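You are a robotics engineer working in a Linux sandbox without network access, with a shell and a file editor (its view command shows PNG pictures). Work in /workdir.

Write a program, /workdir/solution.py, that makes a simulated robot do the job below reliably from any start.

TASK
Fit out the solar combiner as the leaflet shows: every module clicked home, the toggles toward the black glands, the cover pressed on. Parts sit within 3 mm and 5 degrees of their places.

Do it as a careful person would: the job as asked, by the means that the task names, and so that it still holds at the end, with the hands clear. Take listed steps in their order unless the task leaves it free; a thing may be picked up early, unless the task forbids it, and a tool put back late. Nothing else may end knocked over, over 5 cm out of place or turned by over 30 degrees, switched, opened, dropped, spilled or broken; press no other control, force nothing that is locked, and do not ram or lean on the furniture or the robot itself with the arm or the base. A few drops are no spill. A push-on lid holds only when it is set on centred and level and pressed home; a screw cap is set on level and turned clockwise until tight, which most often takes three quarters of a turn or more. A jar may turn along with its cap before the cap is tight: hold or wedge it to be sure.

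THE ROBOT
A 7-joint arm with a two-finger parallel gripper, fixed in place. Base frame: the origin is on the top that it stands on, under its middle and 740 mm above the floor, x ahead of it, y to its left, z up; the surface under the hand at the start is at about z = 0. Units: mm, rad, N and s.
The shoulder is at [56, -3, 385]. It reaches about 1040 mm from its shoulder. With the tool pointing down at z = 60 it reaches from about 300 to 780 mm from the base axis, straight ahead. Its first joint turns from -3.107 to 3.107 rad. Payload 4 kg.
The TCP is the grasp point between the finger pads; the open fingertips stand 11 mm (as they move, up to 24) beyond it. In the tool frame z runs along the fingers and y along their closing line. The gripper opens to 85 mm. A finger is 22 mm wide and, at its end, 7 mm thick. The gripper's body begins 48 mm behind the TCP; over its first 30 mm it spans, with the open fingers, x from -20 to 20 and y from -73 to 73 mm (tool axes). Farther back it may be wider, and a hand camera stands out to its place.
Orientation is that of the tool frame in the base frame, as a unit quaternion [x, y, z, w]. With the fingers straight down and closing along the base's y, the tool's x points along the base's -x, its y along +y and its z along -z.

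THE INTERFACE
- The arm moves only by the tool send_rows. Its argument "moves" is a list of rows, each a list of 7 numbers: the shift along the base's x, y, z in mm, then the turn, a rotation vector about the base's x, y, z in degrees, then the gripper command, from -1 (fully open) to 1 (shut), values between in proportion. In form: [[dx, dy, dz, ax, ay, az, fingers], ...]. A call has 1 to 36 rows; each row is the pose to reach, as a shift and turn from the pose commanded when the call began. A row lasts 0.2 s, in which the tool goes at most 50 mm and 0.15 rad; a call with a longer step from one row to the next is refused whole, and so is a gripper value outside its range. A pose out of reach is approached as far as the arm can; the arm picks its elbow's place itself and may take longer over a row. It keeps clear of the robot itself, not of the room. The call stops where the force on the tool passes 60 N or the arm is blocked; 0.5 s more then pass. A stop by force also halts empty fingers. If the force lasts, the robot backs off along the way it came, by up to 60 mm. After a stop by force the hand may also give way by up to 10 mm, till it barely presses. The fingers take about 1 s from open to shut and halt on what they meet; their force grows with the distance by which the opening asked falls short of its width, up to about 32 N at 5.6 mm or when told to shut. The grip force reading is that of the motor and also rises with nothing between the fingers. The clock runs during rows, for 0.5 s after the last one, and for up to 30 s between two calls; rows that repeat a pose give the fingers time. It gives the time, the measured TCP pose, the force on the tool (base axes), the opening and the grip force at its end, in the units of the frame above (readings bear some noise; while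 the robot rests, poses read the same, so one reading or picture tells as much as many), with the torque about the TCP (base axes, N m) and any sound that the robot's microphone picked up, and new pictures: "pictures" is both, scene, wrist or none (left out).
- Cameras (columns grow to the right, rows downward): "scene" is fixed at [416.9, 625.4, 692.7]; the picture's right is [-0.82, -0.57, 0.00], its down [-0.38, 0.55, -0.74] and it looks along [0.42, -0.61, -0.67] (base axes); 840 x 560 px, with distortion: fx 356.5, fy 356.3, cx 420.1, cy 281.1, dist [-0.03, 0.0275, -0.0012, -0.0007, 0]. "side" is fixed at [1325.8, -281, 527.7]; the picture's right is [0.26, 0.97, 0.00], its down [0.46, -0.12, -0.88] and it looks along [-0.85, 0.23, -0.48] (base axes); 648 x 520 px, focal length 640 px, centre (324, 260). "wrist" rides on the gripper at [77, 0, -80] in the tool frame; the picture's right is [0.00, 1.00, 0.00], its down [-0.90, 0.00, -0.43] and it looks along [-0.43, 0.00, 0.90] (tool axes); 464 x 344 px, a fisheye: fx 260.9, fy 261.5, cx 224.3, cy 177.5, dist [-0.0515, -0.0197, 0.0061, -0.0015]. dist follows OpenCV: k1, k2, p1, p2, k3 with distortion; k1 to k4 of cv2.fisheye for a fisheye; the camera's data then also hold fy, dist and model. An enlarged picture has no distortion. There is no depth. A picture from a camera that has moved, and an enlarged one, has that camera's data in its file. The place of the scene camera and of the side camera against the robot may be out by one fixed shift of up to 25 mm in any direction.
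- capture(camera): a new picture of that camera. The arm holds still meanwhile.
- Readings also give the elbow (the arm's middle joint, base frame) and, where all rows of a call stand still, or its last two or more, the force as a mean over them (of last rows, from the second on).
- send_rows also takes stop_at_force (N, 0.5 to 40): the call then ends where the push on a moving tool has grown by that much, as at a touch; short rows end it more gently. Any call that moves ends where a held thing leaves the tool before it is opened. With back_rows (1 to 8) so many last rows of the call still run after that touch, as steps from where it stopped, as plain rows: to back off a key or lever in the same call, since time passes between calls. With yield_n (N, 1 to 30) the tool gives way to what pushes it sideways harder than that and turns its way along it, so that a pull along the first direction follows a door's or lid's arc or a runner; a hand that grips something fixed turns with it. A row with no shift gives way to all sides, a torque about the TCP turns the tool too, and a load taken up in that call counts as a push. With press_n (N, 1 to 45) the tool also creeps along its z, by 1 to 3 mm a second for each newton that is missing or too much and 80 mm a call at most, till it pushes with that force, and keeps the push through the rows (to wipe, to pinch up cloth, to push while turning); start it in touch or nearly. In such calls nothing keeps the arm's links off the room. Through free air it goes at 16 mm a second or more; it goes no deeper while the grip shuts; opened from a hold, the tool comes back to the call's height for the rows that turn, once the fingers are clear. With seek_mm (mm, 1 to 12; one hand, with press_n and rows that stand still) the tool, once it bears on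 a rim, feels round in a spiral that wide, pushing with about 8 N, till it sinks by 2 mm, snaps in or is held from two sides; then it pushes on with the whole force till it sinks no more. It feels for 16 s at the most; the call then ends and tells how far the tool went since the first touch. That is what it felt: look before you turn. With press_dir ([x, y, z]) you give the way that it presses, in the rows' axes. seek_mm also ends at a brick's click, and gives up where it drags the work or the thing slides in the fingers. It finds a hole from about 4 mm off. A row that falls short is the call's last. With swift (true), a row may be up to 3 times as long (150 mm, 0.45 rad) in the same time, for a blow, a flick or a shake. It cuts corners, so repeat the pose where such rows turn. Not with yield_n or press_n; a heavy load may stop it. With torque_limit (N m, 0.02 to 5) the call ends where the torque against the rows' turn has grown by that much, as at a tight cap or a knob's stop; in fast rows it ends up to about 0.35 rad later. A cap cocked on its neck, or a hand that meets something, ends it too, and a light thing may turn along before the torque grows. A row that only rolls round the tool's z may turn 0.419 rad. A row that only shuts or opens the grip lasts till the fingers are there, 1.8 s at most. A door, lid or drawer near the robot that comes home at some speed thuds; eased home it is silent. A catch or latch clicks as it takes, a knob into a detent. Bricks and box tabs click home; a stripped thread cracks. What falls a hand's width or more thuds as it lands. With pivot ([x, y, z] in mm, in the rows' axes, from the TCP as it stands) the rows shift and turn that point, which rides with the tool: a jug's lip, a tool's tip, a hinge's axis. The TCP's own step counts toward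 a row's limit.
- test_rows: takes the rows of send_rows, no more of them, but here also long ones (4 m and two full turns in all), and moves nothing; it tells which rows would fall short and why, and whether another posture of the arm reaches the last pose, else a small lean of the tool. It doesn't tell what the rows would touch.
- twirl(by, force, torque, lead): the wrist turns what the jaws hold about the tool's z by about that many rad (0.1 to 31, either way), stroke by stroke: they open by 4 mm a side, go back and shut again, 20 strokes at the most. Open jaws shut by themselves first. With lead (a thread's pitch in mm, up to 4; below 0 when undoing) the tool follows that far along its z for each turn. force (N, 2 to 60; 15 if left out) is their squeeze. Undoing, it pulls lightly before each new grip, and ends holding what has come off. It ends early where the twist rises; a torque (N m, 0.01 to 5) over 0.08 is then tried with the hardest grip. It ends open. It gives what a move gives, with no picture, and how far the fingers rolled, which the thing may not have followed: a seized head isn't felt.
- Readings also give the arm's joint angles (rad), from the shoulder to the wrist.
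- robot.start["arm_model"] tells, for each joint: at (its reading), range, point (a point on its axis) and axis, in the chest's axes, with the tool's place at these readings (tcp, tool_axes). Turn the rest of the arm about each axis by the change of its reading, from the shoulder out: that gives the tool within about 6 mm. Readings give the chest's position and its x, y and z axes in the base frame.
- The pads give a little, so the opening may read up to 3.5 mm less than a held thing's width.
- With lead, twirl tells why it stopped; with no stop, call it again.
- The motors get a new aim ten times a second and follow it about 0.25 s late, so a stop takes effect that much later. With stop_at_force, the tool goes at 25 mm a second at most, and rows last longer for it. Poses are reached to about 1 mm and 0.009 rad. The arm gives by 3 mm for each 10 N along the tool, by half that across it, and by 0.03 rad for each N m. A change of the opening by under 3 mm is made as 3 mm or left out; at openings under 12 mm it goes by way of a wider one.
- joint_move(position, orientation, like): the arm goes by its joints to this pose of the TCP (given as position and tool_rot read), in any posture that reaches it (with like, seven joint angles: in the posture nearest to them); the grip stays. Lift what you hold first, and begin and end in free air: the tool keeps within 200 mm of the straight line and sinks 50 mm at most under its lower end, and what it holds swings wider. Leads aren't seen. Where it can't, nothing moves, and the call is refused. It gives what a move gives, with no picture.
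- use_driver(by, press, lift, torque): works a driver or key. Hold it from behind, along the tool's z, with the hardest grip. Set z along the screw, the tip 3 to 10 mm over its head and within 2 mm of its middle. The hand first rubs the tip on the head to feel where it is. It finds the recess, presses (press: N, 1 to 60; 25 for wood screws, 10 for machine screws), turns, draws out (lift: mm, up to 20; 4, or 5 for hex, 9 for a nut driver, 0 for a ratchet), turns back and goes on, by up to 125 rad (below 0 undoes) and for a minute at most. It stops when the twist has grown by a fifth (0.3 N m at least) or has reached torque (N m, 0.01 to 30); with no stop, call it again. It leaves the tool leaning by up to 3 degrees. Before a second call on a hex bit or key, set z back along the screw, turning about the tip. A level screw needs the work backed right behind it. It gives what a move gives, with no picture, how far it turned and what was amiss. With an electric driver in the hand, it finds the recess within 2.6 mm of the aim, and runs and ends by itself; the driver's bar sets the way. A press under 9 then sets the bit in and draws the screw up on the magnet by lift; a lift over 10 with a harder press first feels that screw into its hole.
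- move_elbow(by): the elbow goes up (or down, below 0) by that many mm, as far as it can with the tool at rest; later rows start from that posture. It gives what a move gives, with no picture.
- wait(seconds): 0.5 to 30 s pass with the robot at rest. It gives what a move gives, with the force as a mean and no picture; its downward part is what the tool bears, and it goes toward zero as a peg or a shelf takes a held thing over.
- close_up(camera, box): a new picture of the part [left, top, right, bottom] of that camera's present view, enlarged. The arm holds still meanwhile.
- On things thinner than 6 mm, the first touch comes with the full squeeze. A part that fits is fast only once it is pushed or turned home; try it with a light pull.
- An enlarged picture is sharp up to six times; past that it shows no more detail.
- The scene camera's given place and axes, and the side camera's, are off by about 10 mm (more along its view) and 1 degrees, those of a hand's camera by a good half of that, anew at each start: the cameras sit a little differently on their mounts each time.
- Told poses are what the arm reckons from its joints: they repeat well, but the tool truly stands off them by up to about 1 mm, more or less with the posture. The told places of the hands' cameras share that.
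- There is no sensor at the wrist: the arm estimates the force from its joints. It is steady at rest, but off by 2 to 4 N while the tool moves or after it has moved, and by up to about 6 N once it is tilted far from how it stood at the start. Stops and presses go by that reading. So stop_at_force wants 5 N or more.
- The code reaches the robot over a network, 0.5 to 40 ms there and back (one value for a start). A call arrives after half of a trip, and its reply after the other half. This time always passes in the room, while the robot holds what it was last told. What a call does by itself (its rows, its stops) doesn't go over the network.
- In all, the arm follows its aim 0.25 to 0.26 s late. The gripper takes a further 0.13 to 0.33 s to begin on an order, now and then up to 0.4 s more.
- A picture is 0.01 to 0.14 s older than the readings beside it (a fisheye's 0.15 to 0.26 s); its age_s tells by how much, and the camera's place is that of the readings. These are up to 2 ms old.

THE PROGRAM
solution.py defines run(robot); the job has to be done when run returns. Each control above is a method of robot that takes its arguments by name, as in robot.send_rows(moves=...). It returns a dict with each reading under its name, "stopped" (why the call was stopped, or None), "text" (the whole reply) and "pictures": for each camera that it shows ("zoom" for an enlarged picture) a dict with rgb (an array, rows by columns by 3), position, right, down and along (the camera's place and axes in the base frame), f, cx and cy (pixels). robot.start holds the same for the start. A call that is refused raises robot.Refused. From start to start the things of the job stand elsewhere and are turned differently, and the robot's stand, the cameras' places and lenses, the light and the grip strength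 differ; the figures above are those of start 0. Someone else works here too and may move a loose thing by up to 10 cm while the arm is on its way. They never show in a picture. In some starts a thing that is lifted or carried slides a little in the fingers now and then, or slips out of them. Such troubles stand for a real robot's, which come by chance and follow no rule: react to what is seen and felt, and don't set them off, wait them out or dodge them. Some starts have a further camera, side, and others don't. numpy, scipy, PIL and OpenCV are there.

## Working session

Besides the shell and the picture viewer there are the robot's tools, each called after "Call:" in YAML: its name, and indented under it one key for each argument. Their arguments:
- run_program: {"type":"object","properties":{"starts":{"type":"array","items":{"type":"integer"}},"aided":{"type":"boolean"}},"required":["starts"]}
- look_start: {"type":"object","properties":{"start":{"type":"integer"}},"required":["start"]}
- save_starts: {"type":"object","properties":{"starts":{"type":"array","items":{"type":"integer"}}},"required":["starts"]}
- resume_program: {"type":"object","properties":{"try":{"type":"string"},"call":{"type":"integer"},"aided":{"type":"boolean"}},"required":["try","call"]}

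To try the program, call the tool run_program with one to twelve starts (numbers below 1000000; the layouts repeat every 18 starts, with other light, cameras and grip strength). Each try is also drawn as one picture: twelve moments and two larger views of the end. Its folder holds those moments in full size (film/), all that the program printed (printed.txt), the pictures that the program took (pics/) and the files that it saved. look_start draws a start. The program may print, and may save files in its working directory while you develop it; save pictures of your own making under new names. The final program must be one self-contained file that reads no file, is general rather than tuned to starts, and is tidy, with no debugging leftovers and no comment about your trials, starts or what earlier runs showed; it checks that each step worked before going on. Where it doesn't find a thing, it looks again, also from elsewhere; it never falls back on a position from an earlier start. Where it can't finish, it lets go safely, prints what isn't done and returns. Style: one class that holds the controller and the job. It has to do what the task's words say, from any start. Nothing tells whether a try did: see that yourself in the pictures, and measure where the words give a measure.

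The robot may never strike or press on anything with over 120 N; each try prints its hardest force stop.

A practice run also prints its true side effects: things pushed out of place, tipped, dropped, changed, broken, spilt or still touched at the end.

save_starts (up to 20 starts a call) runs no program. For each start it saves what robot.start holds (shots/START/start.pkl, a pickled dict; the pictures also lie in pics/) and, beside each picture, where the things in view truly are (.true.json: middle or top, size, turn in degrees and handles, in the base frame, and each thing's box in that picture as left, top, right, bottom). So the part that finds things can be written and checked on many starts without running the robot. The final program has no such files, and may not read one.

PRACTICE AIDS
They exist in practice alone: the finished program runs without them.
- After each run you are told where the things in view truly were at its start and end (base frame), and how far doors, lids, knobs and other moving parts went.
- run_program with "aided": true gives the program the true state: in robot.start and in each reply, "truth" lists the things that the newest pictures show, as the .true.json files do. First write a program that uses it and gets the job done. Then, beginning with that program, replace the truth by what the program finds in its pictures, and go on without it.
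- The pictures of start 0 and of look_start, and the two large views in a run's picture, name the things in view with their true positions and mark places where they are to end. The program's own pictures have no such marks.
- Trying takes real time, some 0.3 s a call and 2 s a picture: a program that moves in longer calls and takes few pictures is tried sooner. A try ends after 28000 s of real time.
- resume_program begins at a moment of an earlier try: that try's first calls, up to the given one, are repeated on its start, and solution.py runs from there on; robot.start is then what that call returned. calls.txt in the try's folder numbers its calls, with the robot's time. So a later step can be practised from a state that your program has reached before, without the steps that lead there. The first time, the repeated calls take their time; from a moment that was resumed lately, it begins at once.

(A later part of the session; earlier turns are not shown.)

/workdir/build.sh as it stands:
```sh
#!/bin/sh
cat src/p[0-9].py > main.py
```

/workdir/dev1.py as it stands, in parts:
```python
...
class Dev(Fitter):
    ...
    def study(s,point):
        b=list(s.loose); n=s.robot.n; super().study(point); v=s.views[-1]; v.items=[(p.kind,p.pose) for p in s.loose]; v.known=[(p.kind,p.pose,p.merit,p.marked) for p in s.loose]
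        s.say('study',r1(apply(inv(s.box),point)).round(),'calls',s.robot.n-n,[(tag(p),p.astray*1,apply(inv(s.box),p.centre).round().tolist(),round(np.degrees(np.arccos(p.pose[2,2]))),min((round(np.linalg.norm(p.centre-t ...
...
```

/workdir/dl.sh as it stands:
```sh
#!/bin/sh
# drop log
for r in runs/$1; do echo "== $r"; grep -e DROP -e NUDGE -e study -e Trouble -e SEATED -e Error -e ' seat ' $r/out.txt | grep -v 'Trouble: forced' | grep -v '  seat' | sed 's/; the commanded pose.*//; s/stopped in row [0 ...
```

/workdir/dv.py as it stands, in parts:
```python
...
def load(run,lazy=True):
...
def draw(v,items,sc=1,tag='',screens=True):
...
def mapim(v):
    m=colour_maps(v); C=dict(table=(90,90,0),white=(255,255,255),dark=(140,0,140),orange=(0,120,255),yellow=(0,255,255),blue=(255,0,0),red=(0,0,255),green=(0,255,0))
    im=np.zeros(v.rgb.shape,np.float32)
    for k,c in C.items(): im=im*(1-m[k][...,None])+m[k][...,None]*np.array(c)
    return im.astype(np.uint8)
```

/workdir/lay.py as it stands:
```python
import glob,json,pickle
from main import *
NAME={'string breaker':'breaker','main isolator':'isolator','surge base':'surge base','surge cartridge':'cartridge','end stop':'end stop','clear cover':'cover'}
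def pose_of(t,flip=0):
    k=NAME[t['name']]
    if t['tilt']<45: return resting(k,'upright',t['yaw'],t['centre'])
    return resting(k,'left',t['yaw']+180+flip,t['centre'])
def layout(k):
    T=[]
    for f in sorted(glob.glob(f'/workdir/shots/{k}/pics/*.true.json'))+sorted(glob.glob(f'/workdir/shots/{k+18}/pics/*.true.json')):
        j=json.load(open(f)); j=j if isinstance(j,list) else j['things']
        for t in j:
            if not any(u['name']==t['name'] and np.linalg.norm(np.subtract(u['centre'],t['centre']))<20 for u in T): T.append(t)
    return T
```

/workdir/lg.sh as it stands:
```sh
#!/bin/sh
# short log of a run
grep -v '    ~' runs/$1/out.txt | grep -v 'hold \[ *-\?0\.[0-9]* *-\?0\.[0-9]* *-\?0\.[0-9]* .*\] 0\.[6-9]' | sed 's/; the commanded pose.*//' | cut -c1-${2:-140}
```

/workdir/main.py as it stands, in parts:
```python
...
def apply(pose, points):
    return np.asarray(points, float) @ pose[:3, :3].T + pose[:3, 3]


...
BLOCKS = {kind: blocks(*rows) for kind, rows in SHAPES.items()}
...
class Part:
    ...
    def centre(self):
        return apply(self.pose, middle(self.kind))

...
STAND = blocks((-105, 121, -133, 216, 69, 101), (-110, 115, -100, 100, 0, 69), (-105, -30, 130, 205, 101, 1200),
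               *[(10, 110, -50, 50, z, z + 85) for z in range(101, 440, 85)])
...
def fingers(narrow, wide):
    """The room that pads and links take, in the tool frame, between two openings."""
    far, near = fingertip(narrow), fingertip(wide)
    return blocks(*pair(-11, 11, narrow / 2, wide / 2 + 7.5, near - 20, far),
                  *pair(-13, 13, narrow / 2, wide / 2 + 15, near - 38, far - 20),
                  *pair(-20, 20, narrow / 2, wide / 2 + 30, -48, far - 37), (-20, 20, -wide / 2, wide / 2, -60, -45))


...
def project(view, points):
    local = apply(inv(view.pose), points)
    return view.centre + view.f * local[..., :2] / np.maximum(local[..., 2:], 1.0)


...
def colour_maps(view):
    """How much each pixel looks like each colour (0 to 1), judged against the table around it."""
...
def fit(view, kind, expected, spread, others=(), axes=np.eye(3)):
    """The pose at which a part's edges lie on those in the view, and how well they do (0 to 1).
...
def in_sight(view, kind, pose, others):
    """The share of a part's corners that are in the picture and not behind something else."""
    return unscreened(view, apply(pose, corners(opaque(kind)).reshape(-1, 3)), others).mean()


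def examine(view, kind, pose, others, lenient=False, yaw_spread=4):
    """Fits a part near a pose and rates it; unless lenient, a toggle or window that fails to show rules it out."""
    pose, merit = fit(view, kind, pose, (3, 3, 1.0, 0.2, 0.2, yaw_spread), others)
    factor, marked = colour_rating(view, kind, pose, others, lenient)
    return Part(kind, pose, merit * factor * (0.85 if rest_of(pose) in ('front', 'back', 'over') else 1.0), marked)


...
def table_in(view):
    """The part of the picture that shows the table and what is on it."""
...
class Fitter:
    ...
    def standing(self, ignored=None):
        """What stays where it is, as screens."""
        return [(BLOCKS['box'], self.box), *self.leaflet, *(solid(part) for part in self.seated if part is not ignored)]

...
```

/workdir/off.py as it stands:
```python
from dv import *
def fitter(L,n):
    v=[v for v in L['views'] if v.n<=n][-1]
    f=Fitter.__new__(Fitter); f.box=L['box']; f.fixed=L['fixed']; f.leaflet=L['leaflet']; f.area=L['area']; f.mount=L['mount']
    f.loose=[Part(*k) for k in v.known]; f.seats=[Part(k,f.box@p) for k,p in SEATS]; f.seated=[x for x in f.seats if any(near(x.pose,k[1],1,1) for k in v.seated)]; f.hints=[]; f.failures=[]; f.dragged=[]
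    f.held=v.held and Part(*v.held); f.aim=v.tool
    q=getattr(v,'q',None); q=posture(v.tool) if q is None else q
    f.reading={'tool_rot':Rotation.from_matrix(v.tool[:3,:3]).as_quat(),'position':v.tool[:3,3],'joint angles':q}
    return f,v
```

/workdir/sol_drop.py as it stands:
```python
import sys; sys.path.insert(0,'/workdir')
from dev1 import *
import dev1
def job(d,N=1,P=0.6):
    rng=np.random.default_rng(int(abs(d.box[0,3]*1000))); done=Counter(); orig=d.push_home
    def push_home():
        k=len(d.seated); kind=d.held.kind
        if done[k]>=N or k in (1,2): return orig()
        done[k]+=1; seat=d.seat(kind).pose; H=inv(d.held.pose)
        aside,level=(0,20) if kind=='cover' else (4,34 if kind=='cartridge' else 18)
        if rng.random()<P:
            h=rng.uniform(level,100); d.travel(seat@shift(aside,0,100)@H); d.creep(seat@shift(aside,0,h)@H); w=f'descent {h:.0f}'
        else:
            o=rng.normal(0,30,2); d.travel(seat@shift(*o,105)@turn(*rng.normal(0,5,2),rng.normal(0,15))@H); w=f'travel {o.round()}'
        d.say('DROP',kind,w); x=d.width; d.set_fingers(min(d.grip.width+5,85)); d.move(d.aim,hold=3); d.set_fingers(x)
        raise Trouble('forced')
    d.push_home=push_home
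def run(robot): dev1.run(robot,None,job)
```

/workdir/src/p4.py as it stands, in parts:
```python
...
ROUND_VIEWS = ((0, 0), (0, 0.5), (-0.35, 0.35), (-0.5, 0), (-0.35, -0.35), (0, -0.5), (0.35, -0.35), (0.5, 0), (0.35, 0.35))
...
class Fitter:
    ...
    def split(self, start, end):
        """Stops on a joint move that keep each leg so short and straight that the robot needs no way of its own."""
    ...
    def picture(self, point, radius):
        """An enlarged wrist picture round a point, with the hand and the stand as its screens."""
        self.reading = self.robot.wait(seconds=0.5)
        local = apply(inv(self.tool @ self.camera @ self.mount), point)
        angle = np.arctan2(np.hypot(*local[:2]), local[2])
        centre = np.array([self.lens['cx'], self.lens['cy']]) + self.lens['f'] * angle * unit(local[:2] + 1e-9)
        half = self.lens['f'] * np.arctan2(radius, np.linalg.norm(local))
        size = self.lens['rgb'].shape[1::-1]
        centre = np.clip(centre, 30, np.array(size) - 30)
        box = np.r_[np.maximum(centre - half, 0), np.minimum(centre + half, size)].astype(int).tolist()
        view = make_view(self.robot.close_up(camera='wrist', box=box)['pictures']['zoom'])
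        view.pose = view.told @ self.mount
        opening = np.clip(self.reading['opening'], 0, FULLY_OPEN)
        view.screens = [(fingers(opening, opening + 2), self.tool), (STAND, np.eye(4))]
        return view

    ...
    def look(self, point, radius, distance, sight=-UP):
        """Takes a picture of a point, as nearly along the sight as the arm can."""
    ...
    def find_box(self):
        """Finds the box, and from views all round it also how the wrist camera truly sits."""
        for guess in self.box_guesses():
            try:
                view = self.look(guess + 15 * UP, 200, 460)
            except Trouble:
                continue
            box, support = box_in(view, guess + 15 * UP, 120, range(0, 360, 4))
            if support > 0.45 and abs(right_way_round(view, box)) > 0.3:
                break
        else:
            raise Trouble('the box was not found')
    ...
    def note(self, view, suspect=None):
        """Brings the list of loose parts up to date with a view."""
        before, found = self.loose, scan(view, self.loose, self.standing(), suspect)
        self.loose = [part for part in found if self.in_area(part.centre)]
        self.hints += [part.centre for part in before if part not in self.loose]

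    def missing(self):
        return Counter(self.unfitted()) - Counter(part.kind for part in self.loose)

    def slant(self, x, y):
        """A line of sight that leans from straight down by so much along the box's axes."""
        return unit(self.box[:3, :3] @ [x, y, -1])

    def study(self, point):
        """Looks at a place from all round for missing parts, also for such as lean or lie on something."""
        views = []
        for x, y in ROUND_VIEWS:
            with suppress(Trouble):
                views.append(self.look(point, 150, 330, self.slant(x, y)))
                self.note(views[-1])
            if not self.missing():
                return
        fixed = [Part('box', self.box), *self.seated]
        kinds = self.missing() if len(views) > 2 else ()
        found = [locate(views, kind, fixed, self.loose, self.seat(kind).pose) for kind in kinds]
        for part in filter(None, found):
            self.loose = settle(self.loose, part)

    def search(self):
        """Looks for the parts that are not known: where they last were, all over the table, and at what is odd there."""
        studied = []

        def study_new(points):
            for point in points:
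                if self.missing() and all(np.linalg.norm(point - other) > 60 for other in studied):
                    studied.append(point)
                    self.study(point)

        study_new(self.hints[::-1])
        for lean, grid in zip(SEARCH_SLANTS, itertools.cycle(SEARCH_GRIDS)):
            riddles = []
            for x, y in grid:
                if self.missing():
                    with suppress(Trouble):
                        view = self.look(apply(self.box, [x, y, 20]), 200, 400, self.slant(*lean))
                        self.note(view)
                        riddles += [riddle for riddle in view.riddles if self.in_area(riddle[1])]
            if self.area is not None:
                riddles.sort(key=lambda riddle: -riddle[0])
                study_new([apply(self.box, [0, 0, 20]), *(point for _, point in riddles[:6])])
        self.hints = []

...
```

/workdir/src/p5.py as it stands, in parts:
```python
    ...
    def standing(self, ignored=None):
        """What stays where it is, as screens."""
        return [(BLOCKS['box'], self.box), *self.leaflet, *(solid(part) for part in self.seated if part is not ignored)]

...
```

```bash
cd /workdir && python3 - <<'E'
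def sub(f,a,b,n=1):
    s=open(f).read(); assert s.count(a)==n,(f,a,s.count(a))
    open(f,'w').write(s.replace(a,b))
sub('src/p4.py',"view.screens = [(fingers(opening, opening + 2), self.tool), (STAND, np.eye(4))]","view.screens = [(fingers(opening, opening + 2), self.tool), (STAND, np.eye(4)), *self.leaflet]")
sub('src/p4.py',"with the hand and the stand as its screens","with the hand, the stand and the leaflet as its screens")
sub('src/p4.py','''how the wrist camera truly sits."""
''','''how the wrist camera truly sits."""
        self.leaflet = []
''')
sub('src/p5.py',"""        return [(BLOCKS['box'], self.box), *self.leaflet, *(solid""","""        return [(BLOCKS['box'], self.box), *(solid""")
sub('src/p5.py','"""What stays where it is, as screens."""','"""The box and what is fitted in it, as screens."""')
E
./build.sh; cat > t50.py <<'E'
from off import *
from lay import layout,NAME
import sys
for run in sys.argv[1:]:
    L=load(run); f,_=fitter(L,10); f.loose=[]; f.seated=[]; f.hints=[]; T=[t for t in layout(int(run.split('start')[1])%18) if t['name'] in NAME]; out=[]
    V=[v for v in L['views'] if not v.seated and not v.held]
    k0=next(k for k,v in enumerate(V) if v.items)
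    for v in V[k0:k0+14]:
        v.image=v.image; v.maps=None; v.riddles=[]; v.screens=v.screens[:2]+f.leaflet; f.note(v); v.maps=None; del v.image
        out.append(len(f.loose))
    print(run,out,[(p.kind,p.centre.round(),round(p.merit,2)) for p in f.loose if not any(NAME[t['name']]==p.kind and np.linalg.norm(p.centre-t['centre'])<8 for t in T)],dict(f.missing()),flush=True)
E
ls runs/*/log.pkl | cut -d/ -f2 | grep -e '^039' -e '^03[03]' | xargs -P 2 -n 3 python3 t50.py 2>&1 | tail -30
```

```text
030_start39 [4, 6, 6, 7, 9, 10, 10, 10] [] {}
030_start43 [2, 4, 4, 7, 9, 10, 10, 10] [] {}
030_start41 [4, 5, 5, 7, 9, 10, 10, 10] [] {}
030_start50 [3, 5, 6, 8, 9, 10, 10, 10] [] {}
030_start42 [4, 5, 6, 8, 9, 10, 10, 10] [] {}
030_start51 [6, 6, 7, 9, 9, 10, 10, 10] [] {}
033_start37 [3, 4, 6, 8, 9, 10, 10, 10, 10, 10, 10, 10, 10, 9] [] {'breaker': 1}
033_start38 [5, 7, 8, 9, 9, 10, 10, 10] [] {}
033_start40 [5, 6, 7, 8, 9, 10, 10, 10] [] {}
033_start46 [4, 4, 6, 7, 8, 9, 9, 9, 9, 9, 9, 9, 9, 9] [] {'surge base': 1}
039_start100 [3, 4, 6, 8, 9, 10, 10, 10] [] {}
039_start101 [4, 6, 7, 7, 8, 10, 10, 10] [] {}
033_start49 [4, 5, 6, 7, 10, 10, 10] [] {}
033_start53 [4, 5, 6, 7, 8, 9, 10, 10, 10] [] {}
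039_start102 [5, 6, 8, 9, 9, 10, 10, 10] [] {}
039_start103 [4, 5, 6, 7, 10, 10, 10, 10, 10, 10, 10, 10, 10, 10] [] {}
039_start104 [3, 5, 6, 8, 9, 10, 10, 10] [] {}
039_start37 [3, 4, 6, 8, 9, 10, 10, 10, 10, 10, 10] [] {}
```

```bash
cd /workdir && ./lg.sh 033_start46 200 | grep -v REFUSED | head -9; cat > t47.py <<'E'
from off import *
from lay import *
L=load('033_start46'); t=[t for t in layout(10) if t['name']=='surge base'][0]; print(t['centre'],t['yaw']); ims=[]
for v in L['views']:
    if v.n>80 or v.n<36: continue
    f,_=fitter(L,v.n); v.image=v.image; v.maps=None; o=f.standing(); v.screens=v.screens[:2]+f.leaflet
    P=pose_of(t); s=in_sight(v,'surge base',P,o)
    if s>0.8:
        e=max((examine(v,'surge base',pose_of(t,x),o) for x in (0,180)),key=lambda p:p.merit); px=project(v,e.centre).astype(int)
        print(v.n,round(e.merit,2),round(fit(v,'surge base',e.pose,(3,3,1,.2,.2,4),o)[1],2),table_in(v)[px[1],px[0]],colour_maps(v)['dark'][px[1],px[0]].round(2))
        if len(ims)<8: ims+= [draw(v,[('surge base',e.pose)],tag=v.n),mapim(v)//(2-table_in(v))[...,None]]
cv2.imwrite('v/a.png',np.vstack([np.hstack([cv2.resize(i,(400,400)) for i in ims[k::2]]) for k in (0,1)]))
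E
python3 t47.py
```

```text
[38 54s]   note - + break:up(477,34)0.83* break:up(356,57)0.97* break:up(438,-51)1.01* break:up(207,-20)0.96*
[44 70s]   note - + cartr:le(403,324)0.92 isola:le(311,250)1.03*
[47 80s]   note - + cartr:le(603,157)0.65
[50 84s]   note - + end s:le(677,265)0.87
[53 87s]   note - + cover:up(616,445)0.63
[80 146s]   note - + surge:le(155,182)0.68
[80 146s] PICK break:up(477,33)0.93* w 45 tilt 0
[94 171s] push_home
[114 199s]   seat [-0.2 -0.4  0.2  0.   0.   0.2] 0.86 calls 3 [([0.2, 0.6, 0.9], 0)]
[154.0, 184.0, 18.0] 53.0
41 0.54 0.54 1 0.31
44 0.57 0.57 1 0.87
80 0.66 0.68 1 0.9
```

View /workdir/v/a.png

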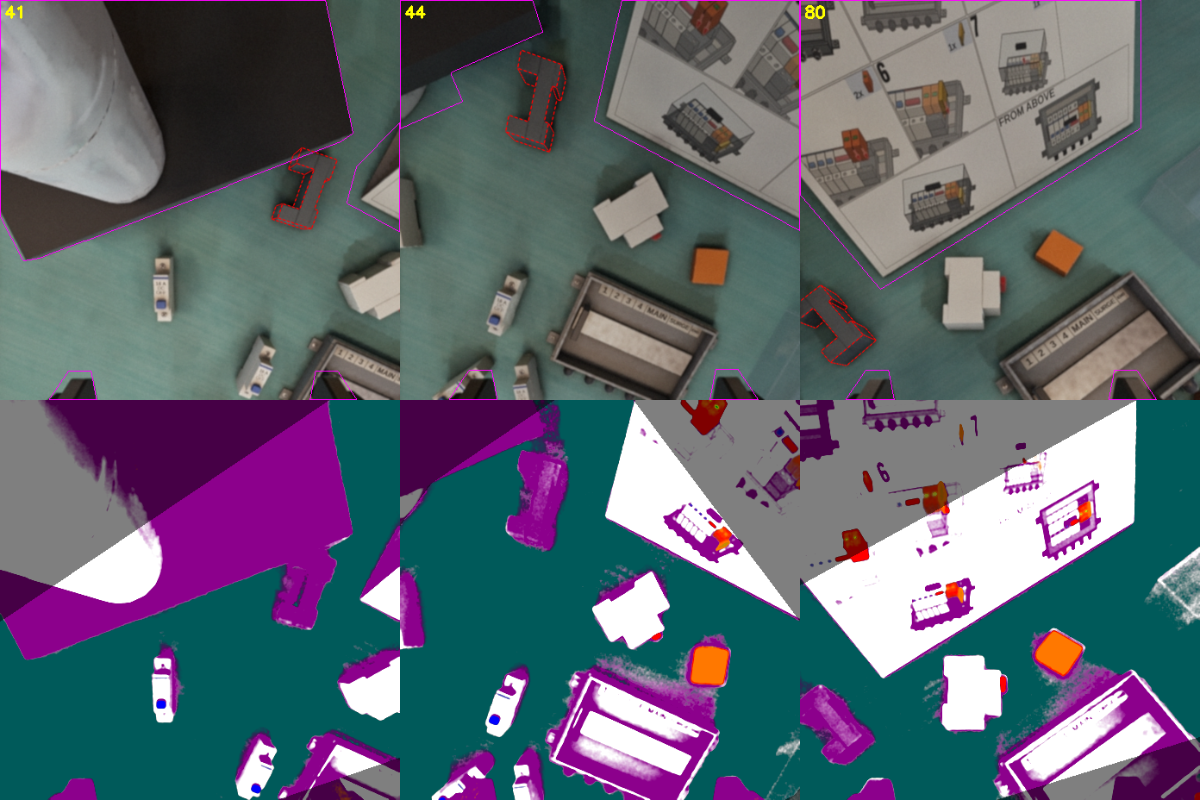

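```bash
cd /workdir && python3 - <<'E'
def sub(f,a,b,n=1):
    s=open(f).read(); assert s.count(a)==n,(f,a,s.count(a))
    open(f,'w').write(s.replace(a,b))
sub('src/p4.py',"""            for point in points:
                if self.missing() and all(np.linalg.norm(point - other) > 60 for other in studied):
                    studied.append(point)
                    self.study(point)
""","""            new = (point for point in points if all(np.linalg.norm(point - other) > 60 for other in studied))
            for point in itertools.islice(new, 4):
                studied.append(point)
                self.study(point)
""")
sub('src/p4.py',"""            if self.area is not None:
                riddles.sort(key=lambda riddle: -riddle[0])
                study_new([apply(self.box, [0, 0, 20]), *(point for _, point in riddles[:6])])
""","""            if self.area is not None:
                study_new([apply(self.box, [0, 0, 20])])
            study_new(point for _, point in sorted(riddles, key=lambda riddle: -riddle[0]))
""")
sub('src/p4.py',"""        for x, y in ROUND_VIEWS:
            with suppress(Trouble):
                views.append(self.look(point, 150, 330, self.slant(x, y)))
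                self.note(views[-1])
            if not self.missing():
                return
""","""        for x, y in ROUND_VIEWS:
            if self.missing():
                with suppress(Trouble):
                    views.append(self.look(point, 150, 330, self.slant(x, y)))
                    self.note(views[-1])
""")
sub('dev1.py',"""        b=list(s.loose); n=s.robot.n; super().study(point);""","""        if not s.missing(): return
        b=list(s.loose); n=s.robot.n; super().study(point);""")
E
./build.sh; sed -n '/def study/,/def inspect/p' src/p4.py; cp sol_drop.py solution.py
```

```text
    def study(self, point):
        """Looks at a place from all round for missing parts, also for such as lean or lie on something."""
        views = []
        for x, y in ROUND_VIEWS:
            if self.missing():
                with suppress(Trouble):
                    views.append(self.look(point, 150, 330, self.slant(x, y)))
                    self.note(views[-1])
        fixed = [Part('box', self.box), *self.seated]
        kinds = self.missing() if len(views) > 2 else ()
        found = [locate(views, kind, fixed, self.loose, self.seat(kind).pose) for kind in kinds]
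        for part in filter(None, found):
            self.loose = settle(self.loose, part)

    def search(self):
        """Looks for the parts that are not known: where they last were, all over the table, and at what is odd there."""
        studied = []

        def study_new(points):
            new = (point for point in points if all(np.linalg.norm(point - other) > 60 for other in studied))
            for point in itertools.islice(new, 4):
                studied.append(point)
                self.study(point)

        study_new(self.hints[::-1])
        for lean, grid in zip(SEARCH_SLANTS, itertools.cycle(SEARCH_GRIDS)):
            riddles = []
            for x, y in grid:
                if self.missing():
                    with suppress(Trouble):
                        view = self.look(apply(self.box, [x, y, 20]), 200, 400, self.slant(*lean))
                        self.note(view)
                        riddles += [riddle for riddle in view.riddles if self.in_area(riddle[1])]
            if self.area is not None:
                study_new([apply(self.box, [0, 0, 20])])
            study_new(point for _, point in sorted(riddles, key=lambda riddle: -riddle[0]))
        self.hints = []

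    def inspect(self, part):
```

Call:
run_program:
  starts: [105,106,107,108,109]
  aided: true

```text
start 105: the program ran to its end; ended at 2039 s after 1262 calls; force stops 0; side effects: none; picture: runs/044_start105/film.png
truly, at the start (base frame, mm): string breaker middle [461.0, 430.0, 36.0], turned -172.0 degrees; string breaker middle [543.0, 379.0, 36.0], turned -166.0 degrees; string breaker middle [506.0, 505.0, 36.0], turned -127.0 degrees; string breaker middle [590.0, 416.0, 36.0], turned -140.0 degrees; main isolator middle [618.0, 604.0, 18.0], turned -119.0 degrees; surge base middle [713.0, 320.0, 18.0], turned 76.0 degrees; surge cartridge middle [545.0, 117.0, 9.0], turned 170.0 degrees; surge cartridge middle [255.0, 264.0, 9.0], turned -54.0 degrees; end stop middle [313.0, 162.0, 5.0], turned 160.0 degrees; clear cover middle [322.0, -25.0, 39.0], turned -140.0 degrees; leaflet middle [727.0, 89.0, 133.0], turned -135.0 degrees
truly, at the end (base frame, mm): string breaker middle [496.0, 277.0, 43.0], turned -135.0 degrees; string breaker middle [484.0, 265.0, 43.0], turned -135.0 degrees; string breaker middle [458.0, 239.0, 43.0], turned -135.0 degrees; string breaker middle [471.0, 252.0, 43.0], turned -135.0 degrees; main isolator middle [618.0, 604.0, 18.0], turned -119.0 degrees; surge base middle [713.0, 320.0, 18.0], turned 76.0 degrees; surge cartridge middle [545.0, 117.0, 9.0], turned 170.0 degrees; surge cartridge middle [255.0, 264.0, 9.0], turned -54.0 degrees; end stop middle [313.0, 162.0, 5.0], turned 160.0 degrees; clear cover middle [574.0, 459.0, 39.0], turned -180.0 degrees; leaflet middle [727.0, 89.0, 133.0], turned -135.0 degrees
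done seated 4 picks 42 troubles 7 cpu 252 wall 1188

start 106: the program ran to its end; ended at 3651 s after 1771 calls; force stops 0; side effects: none; picture: runs/044_start106/film.png
truly, at the start (base frame, mm): string breaker middle [468.0, -82.0, 36.0], turned 11.0 degrees; string breaker middle [389.0, -16.0, 36.0], turned 33.0 degrees; string breaker middle [398.0, -145.0, 36.0], turned 79.0 degrees; string breaker middle [248.0, -123.0, 36.0], turned 60.0 degrees; main isolator middle [631.0, -27.0, 18.0], turned 155.0 degrees; surge base middle [233.0, 70.0, 18.0], turned -121.0 degrees; surge cartridge middle [422.0, 288.0, 9.0], turned -81.0 degrees; surge cartridge middle [763.0, 200.0, 9.0], turned -10.0 degrees; end stop middle [725.0, 73.0, 5.0], turned -8.0 degrees; clear cover middle [635.0, 356.0, 39.0], turned 50.0 degrees; leaflet middle [234.0, 379.0, 133.0], turned 57.0 degrees
truly, at the end (base frame, mm): string breaker middle [461.0, 115.0, 43.0], turned 45.0 degrees; string breaker middle [423.0, 76.0, 43.0], turned 45.0 degrees; string breaker middle [436.0, 89.0, 43.0], turned 45.0 degrees; string breaker middle [448.0, 102.0, 43.0], turned 45.0 degrees; main isolator middle [480.0, 134.0, 43.0], turned 45.0 degrees; surge base middle [506.0, 159.0, 30.0], turned -135.0 degrees; surge cartridge middle [511.0, 165.0, 51.0], turned -135.0 degrees; surge cartridge middle [499.0, 153.0, 51.0], turned 45.0 degrees; end stop middle [522.0, 175.0, 24.0], turned -135.0 degrees; clear cover middle [470.0, 124.0, 65.0], turned 45.0 degrees; leaflet middle [234.0, 379.0, 133.0], turned 57.0 degrees
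done seated 10 picks 46 troubles 16 cpu 914 wall 2445

start 107: the program ran to its end; ended at 5052 s after 2897 calls; force stops 0; side effects: none; picture: runs/044_start107/film.png
truly, at the start (base frame, mm): string breaker middle [617.0, 314.0, 36.0], turned -139.0 degrees; string breaker middle [684.0, 334.0, 36.0], turned 177.0 degrees; string breaker middle [726.0, 323.0, 36.0], turned -180.0 degrees; string breaker middle [800.0, 197.0, 36.0], turned -146.0 degrees; main isolator middle [686.0, 138.0, 18.0], turned 32.0 degrees; surge base middle [460.0, 114.0, 18.0], turned -121.0 degrees; surge cartridge middle [548.0, 398.0, 9.0], turned 70.0 degrees; surge cartridge middle [321.0, 439.0, 9.0], turned 121.0 degrees; end stop middle [101.0, 269.0, 5.0], turned 8.0 degrees; clear cover middle [287.0, 138.0, 39.0], turned 98.0 degrees
truly, at the end (base frame, mm): string breaker middle [493.0, 245.0, 43.0], turned 180.0 degrees; string breaker middle [547.0, 245.0, 43.0], turned -180.0 degrees; string breaker middle [529.0, 245.0, 43.0], turned 180.0 degrees; string breaker middle [511.0, 245.0, 43.0], turned 180.0 degrees; main isolator middle [466.0, 245.0, 43.0], turned 180.0 degrees; surge base middle [430.0, 245.0, 30.0], turned 0.0 degrees; surge cartridge middle [438.0, 245.0, 51.0], turned -180.0 degrees; surge cartridge middle [421.0, 245.0, 51.0], turned -180.0 degrees; end stop middle [407.0, 244.0, 29.0], turned -180.0 degrees; clear cover middle [480.0, 245.0, 65.0], turned 0.0 degrees; leaflet middle [440.0, -93.0, 133.0], turned 177.0 degrees
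done seated 10 picks 68 troubles 46 cpu 736 wall 2805

start 108: the program ran to its end; ended at 3533 s after 1796 calls; force stops 0; side effects: none; picture: runs/044_start108/film.png
truly, at the start (base frame, mm): string breaker middle [694.0, -57.0, 36.0], turned 139.0 degrees; string breaker middle [767.0, -79.0, 36.0], turned 155.0 degrees; string breaker middle [683.0, -270.0, 36.0], turned 119.0 degrees; string breaker middle [841.0, -169.0, 36.0], turned 112.0 degrees; main isolator middle [723.0, -346.0, 18.0], turned -42.0 degrees; surge base middle [574.0, -226.0, 18.0], turned 77.0 degrees; surge cartridge middle [443.0, -109.0, 9.0], turned -140.0 degrees; surge cartridge middle [357.0, 91.0, 9.0], turned -54.0 degrees; end stop middle [297.0, 149.0, 5.0], turned -161.0 degrees; clear cover middle [496.0, 224.0, 39.0], turned -110.0 degrees; leaflet middle [315.0, -278.0, 133.0], turned 127.0 degrees
truly, at the end (base frame, mm): string breaker middle [535.0, -47.0, 43.0], turned 135.0 degrees; string breaker middle [522.0, -34.0, 43.0], turned 135.0 degrees; string breaker middle [560.0, -72.0, 43.0], turned 135.0 degrees; string breaker middle [547.0, -59.0, 43.0], turned 135.0 degrees; main isolator middle [503.0, -15.0, 43.0], turned 135.0 degrees; surge base middle [477.0, 11.0, 30.0], turned -45.0 degrees; surge cartridge middle [484.0, 4.0, 51.0], turned 135.0 degrees; surge cartridge middle [471.0, 17.0, 51.0], turned -45.0 degrees; end stop middle [461.0, 27.0, 24.0], turned 135.0 degrees; clear cover middle [513.0, -25.0, 65.0], turned 135.0 degrees; leaflet middle [315.0, -278.0, 133.0], turned 127.0 degrees
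done seated 10 picks 50 troubles 22 cpu 709 wall 2201

start 109: the program ran to its end; ended at 4761 s after 2662 calls; force stops 0; side effects: none; picture: runs/044_start109/film.png
truly, at the start (base frame, mm): string breaker middle [649.0, 80.0, 36.0], turned -176.0 degrees; string breaker middle [672.0, 177.0, 36.0], turned 149.0 degrees; string breaker middle [660.0, 278.0, 36.0], turned 163.0 degrees; string breaker middle [731.0, 63.0, 36.0], turned -148.0 degrees; main isolator middle [388.0, 280.0, 18.0], turned 104.0 degrees; surge base middle [520.0, 10.0, 18.0], turned 65.0 degrees; surge cartridge middle [135.0, 269.0, 9.0], turned -139.0 degrees; surge cartridge middle [511.0, 288.0, 9.0], turned -160.0 degrees; end stop middle [432.0, 26.0, 5.0], turned 41.0 degrees; clear cover middle [270.0, 29.0, 39.0], turned -159.0 degrees; leaflet middle [552.0, -189.0, 133.0], turned 179.0 degrees
truly, at the end (base frame, mm): string breaker middle [493.0, 145.0, 43.0], turned -180.0 degrees; string breaker middle [529.0, 145.0, 43.0], turned -180.0 degrees; string breaker middle [547.0, 145.0, 43.0], turned 180.0 degrees; string breaker middle [511.0, 145.0, 43.0], turned -180.0 degrees; main isolator middle [466.0, 145.0, 43.0], turned 180.0 degrees; surge base middle [430.0, 145.0, 30.0], turned -180.0 degrees; surge cartridge middle [439.0, 145.0, 51.0], turned 180.0 degrees; surge cartridge middle [421.0, 145.0, 51.0], turned 180.0 degrees; end stop middle [407.0, 145.0, 24.0], turned -180.0 degrees; clear cover middle [480.0, 145.0, 65.0], turned 0.0 degrees; leaflet middle [552.0, -189.0, 133.0], turned 179.0 degrees
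done seated 10 picks 67 troubles 38 cpu 784 wall 2711
```

```bash
cd /workdir && ./lg.sh 044_start105 170 | grep -v -e REFUSED -e 'changed by as much' | sed -n '/SEATED/,$p' | tail -n +28 | head -50; grep -h DETOUR runs/044_*/out.txt | cut -c1-170 | head -20; grep -c REFUSED runs/044_*/out.txt
```

```text
[333 565s] put_down upright
[337 572s]   hold [0. 0. 0. 0. 0. 0.] 0.49 open 14.1
[341 578s]   hold [0. 0. 0. 0. 0. 0.] 0.48 open 14.1
[351 596s]   note - + break:ri(359,129)0.64*
[351 596s] study [137.   5.  11.] calls 4 [('break:ri(359,129)0.64*', (0), [136.0, 6.0, 11.0], 90, (12.4))]
[351 596s] inspect break:ri(359,129)0.64*
[354 600s] PICK break:ri(358,129)0.56* w 44 tilt 0
[361 619s]   note - break:ri(358,129)0.56* +
Trouble: the breaker is not where it was.
[367 631s]   note - + break:ri(358,130)0.61*
[367 631s] study [136.   7.  11.] calls 3 [('break:ri(358,130)0.61*', (0), [136.0, 5.0, 11.0], 90, (12.3))]
[367 631s] inspect break:ri(358,130)0.61*
[370 636s] PICK break:ri(358,129)0.60* w 44 tilt 0
[377 650s]   note - break:ri(359,126)0.46* +
Trouble: the breaker is not where it was.
[383 660s]   note - + break:ri(357,130)0.62*
[383 660s] study [138.   8.  11.] calls 3 [('break:ri(357,130)0.62*', (0), [136.0, 5.0, 11.0], 90, (12.2))]
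[383 660s] inspect break:ri(357,130)0.62*
[386 665s] PICK break:ri(358,129)0.61* w 44 tilt 0
[403 697s]   hold [-0.1 -0.1 -0.   0.  -0.   0. ] 0.28 open 44.3
[403 697s] put_down right
[407 705s]   hold [0. 0. 0. 0. 0. 0.] 0.29 open 44.3
[411 711s]   hold [0. 0. 0. 0. 0. 0.] 0.25 open 44.3
[417 722s] PICK break:ri(338,365)1.02* w 45 tilt 45
[431 753s]    stop stopped in row 2: the held thing left the tool
Trouble: the hand did not get through (stopped in row 2: the held thing left the tool
[437 760s]   note - + break:ri(347,356)1.03*
[437 760s] study [ -16. -176.   22.] calls 3 [('break:ri(347,356)1.03*', (0), [-16.0, -163.0, 11.0], 90, (2.9))]
[437 760s] PICK break:ri(347,356)1.03* w 45 tilt 45
[451 788s]   hold [12.6 -0.4 -0.1  0.  -0.1  0. ] 0.58 open 44.7
[451 788s] put_down upright
[458 802s]   hold [ 0.1 -0.2 -6.3  0.2 -0.2 -0.1] 0.68 open 44.7
[468 820s] PICK break:up(404,-35)0.95* w 45 tilt 0
[482 844s] push_home
[502 872s]   seat b0.88/0.6/0.1* calls 0 [([0.8, -1.6, 2.6], 0)]
[502 872s] SEATED breaker
[502 872s] PICK cover:up(512,481)0.55 w 14 tilt 0
[519 903s]   hold [ 0.1 -0.1 -0.3 -0.  -0.   0. ] 0.42 open 14.1
[519 903s] put_down upright
[522 905s]   hold [-4.2  0.1 -4.6 -0.   0.2 -0.1] 0.59 open 14.1
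[526 911s]   hold [0. 0. 0. 0. 0. 0.] 0.59 open 14.1
[532 922s] PICK cover:up(512,482)0.55 w 14 tilt 0
[546 943s]   hold [ 0.7  0.  -1.7 -0.1 -2.1 -0. ] 0.51 open 14.1
[546 943s] put_down upright
[549 945s]   hold [0. 0. 0. 0. 0. 0.] 0.49 open 14.1
[553 951s]   hold [0. 0. 0. 0. 0. 0.] 0.49 open 14.1
[559 962s] PICK cover:up(512,481)0.54 w 14 tilt 0
[573 982s]   hold [ 0.8  0.  -1.4  0.  -2.2  0. ] 0.58 open 14.1
[573 982s] put_down upright
[576 985s]   hold [0. 0. 0. 0. 0. 0.] 0.57 open 14.1
[498 858s] DETOUR 0.9 0.0 [1.5, 0.44, -0.09, 1.9, 0.45, 0.96, 0.96] [1.55, 0.41, -0.04, 1.95, 0.45, 0.92, 1.03] 0.19 False
[500 861s] DETOUR 0.8 0.0 [1.4, 0.4, -0.25, 1.98, 0.56, 0.92, 1.01] [1.62, 0.34, 0.0, 2.06, 0.49, 0.82, 1.17] 0.32 False
[1095 1883s] DETOUR 2.2 0.0 [0.39, 0.17, 0.07, 2.28, -0.89, -0.34, 0.65] [0.16, 0.7, 0.0, 1.69, -0.97, 0.41, 1.43] 0.03 True
[1096 1887s] DETOUR 1.2 0.0 [0.15, 0.7, -0.0, 1.69, -1.0, 0.4, 1.46] [-0.02, 1.22, 0.0, 1.08, -1.06, 1.17, 2.21] 0.02 True
[1110 1909s] DETOUR 1.3 0.0 [-0.04, 1.02, -0.04, 1.09, -0.96, 1.26, 2.02] [0.42, 0.87, 0.18, 1.6, -1.06, 0.32, 0.97] 0.02 True
[1111 1915s] DETOUR 2.5 0.0 [0.41, 0.87, 0.18, 1.61, -1.08, 0.32, 0.99] [0.86, 0.73, 0.36, 2.12, -1.13, -0.64, -0.08] 0.01 True
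[1136 1955s] DETOUR 1.9 1.0 [0.7, 0.82, -0.02, 1.31, -0.06, 0.85, 0.38] [0.72, 0.83, -0.01, 1.59, 0.04, 0.2, 0.15] 0.04 False
[1613 2740s] DETOUR 0.8 0.0 [1.48, 0.25, 0.01, 2.1, 0.93, 0.58, 1.5] [1.5, 0.29, 0.04, 2.11, 0.83, 0.51, 1.59] 0.07 True
[1614 2742s] DETOUR 0.9 0.0 [1.44, 0.29, -0.03, 2.11, 0.85, 0.53, 1.57] [1.52, 0.34, 0.07, 2.13, 0.7, 0.42, 1.69] 0.18 True
[1615 2743s] DETOUR 0.9 0.0 [1.37, 0.34, -0.12, 2.13, 0.83, 0.46, 1.57] [1.42, 0.38, -0.05, 2.14, 0.7, 0.38, 1.68] 0.11 True
[2425 4215s] DETOUR 2.1 1.3 [0.44, 0.76, -0.03, 0.99, -0.16, 1.34, 1.32] [0.66, 0.5, 0.0, 1.47, -0.18, 1.22, 1.85] 0.03 False
runs/044_start105/out.txt:0
runs/044_start106/out.txt:0
runs/044_start107/out.txt:32
runs/044_start108/out.txt:1
runs/044_start109/out.txt:1
```

```bash
cd /workdir && ./dl.sh '044_start107' 125 | tail -48; grep -v REFUSED runs/044_start107/out.txt | grep -B22 'SEATED end' | cut -c1-170;  grep AUDIT runs/044_start107/out.txt | cut -c1-300
```

```text
1132 study [-115.  -86.   20.] [('surge:ov(553,473)0.75', (0), [-74.0, -227.0, 22.0], 180, (1.1))] OK
1323 DROP cartridge descent 69
1360 study [45.  0. 20.] [('cartr:up(436,246)1.14*', (1), [43.0, -0.0, 50.0], 0, (1.6))] OK
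1478 DROP cartridge travel [18. 38.]
1487 study [79. 39. 20.] [('cartr:fr(408,110)0.81', (0), [72.0, 135.0, 22.0], 90, (1.5))] OK
1650 DROP end stop descent 70
1687 study [77.  0. 20.] [('end s:ba(401,275)0.84', (1), [78.0, -29.0, 31.0], 110, (1.5))]
Trouble: the hand did not get through (the held thing left the tool
1766 study [ 232. -212.   20.] [('end s:ov(217,472)0.76', (0), [262.0, -226.0, 16.0], 180, (0.8))]
1770 study [194. 108.  36.] [('cover:up(287,136)0.72', (0), [193.0, 110.0, 38.0], 0, (2.3))]
      2 Trouble: the end stop is not where it was.
Trouble: the end stop has moved in the fingers.
      3 Trouble: the end stop is not where it was.
Trouble: the end stop has moved in the fingers.
Trouble: the arm did not get there (the held thing left the tool
1944 study [118. -67.  20.] [('end s:up(352,327)0.97', (0), [127.0, -81.0, 16.0], 0, (1.1))] OK
Trouble: the hand did not get through (the held thing left the tool
2012 study [192. 108.  20.] [('cover:up(298,136)0.88', (0), [181.0, 109.0, 38.0], 0, (4.0))]
2035 DROP cover descent 42
2072 study [ 0.  0. 20.] []
2127 study [54. 92. 20.] []
2158 study [118.  -4.  20.] [('cover:up(480,242)0.77', (1), [-0.0, 4.0, 67.0], 3, (1.7))]
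Trouble: the cover is not where it was.
2201 study [-0.  4. 67.] [('cover:up(485,242)0.68', (1), [-6.0, 4.0, 66.0], 3, (5.7))]
Trouble: the cover is not where it was.
2244 study [-6.  4. 66.] [('cover:up(479,242)0.82', (1), [1.0, 4.0, 66.0], 3, (2.4))]
Trouble: the cover is not where it was.
2285 study [ 1.  3. 66.] [('cover:up(479,242)0.81', (1), [-0.0, 4.0, 66.0], 3, (2.6))]
Trouble: the cover is not where it was.
2326 study [ 0.  3. 65.] [('cover:up(486,242)0.70', (1), [-7.0, 4.0, 65.0], 3, (6.7))]
Trouble: the cover is not where it was.
2369 study [-7.  4. 65.] [('cover:up(482,241)0.81', (1), [-2.0, 4.0, 67.0], 4, (2.2))]
Trouble: the cover is not where it was.
2412 study [-2.  4. 66.] []
2467 study [74. 91. 20.] []
2498 study [118.  -4.  20.] [('cover:up(480,242)0.77', (1), [-0.0, 4.0, 66.0], 3, (1.9))]
Trouble: the cover is not where it was.
2536 study [-0.  4. 66.] [('cover:up(479,240)0.80', (1), [1.0, 5.0, 66.0], 1, (2.4))]
Trouble: the cover is not where it was.
2576 study [ 0.  6. 66.] [('cover:up(479,240)0.80', (1), [-0.0, 6.0, 66.0], 1, (2.2))]
Trouble: the cover is not where it was.
2616 study [-0.  6. 66.] []
2671 study [80. 92. 20.] [('cover:up(479,242)0.78', (1), [0.0, 4.0, 67.0], 2, (1.7))]
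Trouble: the cover is not where it was.
2711 study [ 0.  4. 67.] [('cover:up(476,242)0.68', (1), [3.0, 4.0, 66.0], 3, (4.4))]
Trouble: the cover is not where it was.
2752 study [ 3.  4. 66.] [('cover:up(476,242)0.70', (1), [4.0, 4.0, 66.0], 3, (5.0))]
Trouble: the cover has moved in the fingers. OK
[1944 3263s]   note - + end s:up(352,327)0.97
[1944 3263s] study [118. -67.  20.] calls 3 [('end s:up(352,327)0.97', (0), [127.0, -81.0, 16.0], 0, (1.1))]
[1944 3263s] inspect end s:up(352,327)0.97
[1947 3266s] PICK end s:up(352,327)0.99 w 45 tilt 0
[1961 3287s]   hold [-0.2  0.  -1.8 -0.   0.  -0. ] 0.56 open 44.9
[1961 3287s] push_home
[1964 3289s]   hold [0. 0. 0. 0. 0. 0.] 0.59 open 44.9
[1967 3294s]   hold [0. 0. 0. 0. 0. 0.] 0.57 open 44.9
[1970 3298s]     ~ [ 2.7  1.   3.2  0.1 -0.2 -0.2] F [2.9 1.  1.7] M [-0.2 -0.   0.1] stopped in row 6: the force on the tool changed by 
[1971 3299s]     ~ [ 2.7  1.   3.1  0.1 -0.3 -0.2] F [6.7 1.4 6.8] M [-0.2 -0.1 -0. ]  
[1972 3301s]     ~ [ 2.6  1.   3.1  0.1 -0.2 -0.2] F [ 8.2  2.4 13.7] M [-0.2 -0.   0. ]  
[1973 3302s]     ~ [ 2.4  0.9  2.9 -0.   0.  -0.1] F [ 7.7  1.7 16.8] M [-0.2 -0.   0. ]  
[1974 3303s]     ~ [ 1.9  0.8  2.5 -0.   0.3 -0.1] F [ 7.9  2.8 21. ] M [-0.2  0.1  0.1]  
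[1975 3304s]     ~ [ 1.8  0.8  2.3 -0.   0.4 -0.1] F [ 7.7  2.3 25.6] M [-0.1  0.2  0.1]  
[1976 3305s]     ~ [ 1.8  0.8  2.3 -0.   0.5 -0.1] F [ 8.9  3.3 30.3] M [-0.1  0.2  0.1]  
[1977 3306s]     ~ [ 1.7  0.7  2.2 -0.2  0.7 -0.1] F [ 8.5  3.1 33.4] M [-0.1  0.2  0.1]  
[1978 3307s]     ~ [ 1.6  0.7  2.1 -0.2  0.9 -0.1] F [ 6.9  2.2 15. ] M [-0.2  0.1  0. ]  
[1979 3308s]     ~ [ 1.7  0.6  2.2 -0.2  0.7 -0.1] F [6.9 3.5 4.5] M [-0.3  0.2  0. ]  
[1980 3309s]     ~ [ 1.8  0.7  2.5 -0.1  0.5  0.1] F [ 6.5  2.5 -1.6] M [-0.4  0.1  0. ]  
[1981 3310s]     ~ [ 1.6  0.5  2.1 -0.2  0.9  0.1] F [ 6.1  1.5 12.5] M [-0.2  0.1 -0. ]  
[1982 3311s]     ~ [ 1.7  0.4  2.2 -0.2  0.7 -0.1] F [5.4 2.8 2.6] M [-0.2  0.1  0. ]  
[1987 3319s]   seat e0.69/1.6/1.1 calls 0 [([-0.1, 1.6, 5.2], 180)]
[1987 3319s] SEATED end stop
[1994 3329s] AUDIT b0.95/0.2/0.1* b0.93/0.4/0.0* b0.95/0.4/0.1* b0.92/0.5/0.1* i0.89/0.6/0.1* s0.78/0.2/0.1 c1.04/1.3/0.3* c1.01/0.7/1.1* e0.62/2.6/2.0 calls 4 [([-0.1, 1.6, 5.2], 180)]
[2018 3364s] AUDIT b0.92/0.0/0.2* b0.88/0.8/0.3* b0.95/0.3/0.0* b0.95/0.3/0.0* i0.88/0.5/0.1* s0.76/0.2/0.1 c1.11/1.1/0.4* c0.98/0.6/0.9* e0.61/2.5/2.3 calls 3 [([-0.1, 1.6, 5.2], 180)]
[2789 4934s] AUDIT b0.95/0.1/0.1* b0.87/0.6/0.3* b0.92/0.3/0.2* b0.97/0.4/0.0* i0.93/0.4/0.1* s0.79/0.2/0.1 c1.03/1.0/1.3* c0.99/0.7/1.0* e0.61/2.5/1.9 calls 4 [([-0.1, 1.6, 5.2], 180)]
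[2828 4994s] AUDIT b0.95/0.1/0.1* b0.96/0.3/0.2* b0.95/0.4/0.4* b0.94/0.5/0.1* i0.90/0.6/0.1* s0.77/0.3/0.1 c1.04/1.4/0.2* c0.96/0.7/1.0* e0.57/2.8/2.6 calls 4 [([-0.1, 1.6, 5.2], 180)]
```

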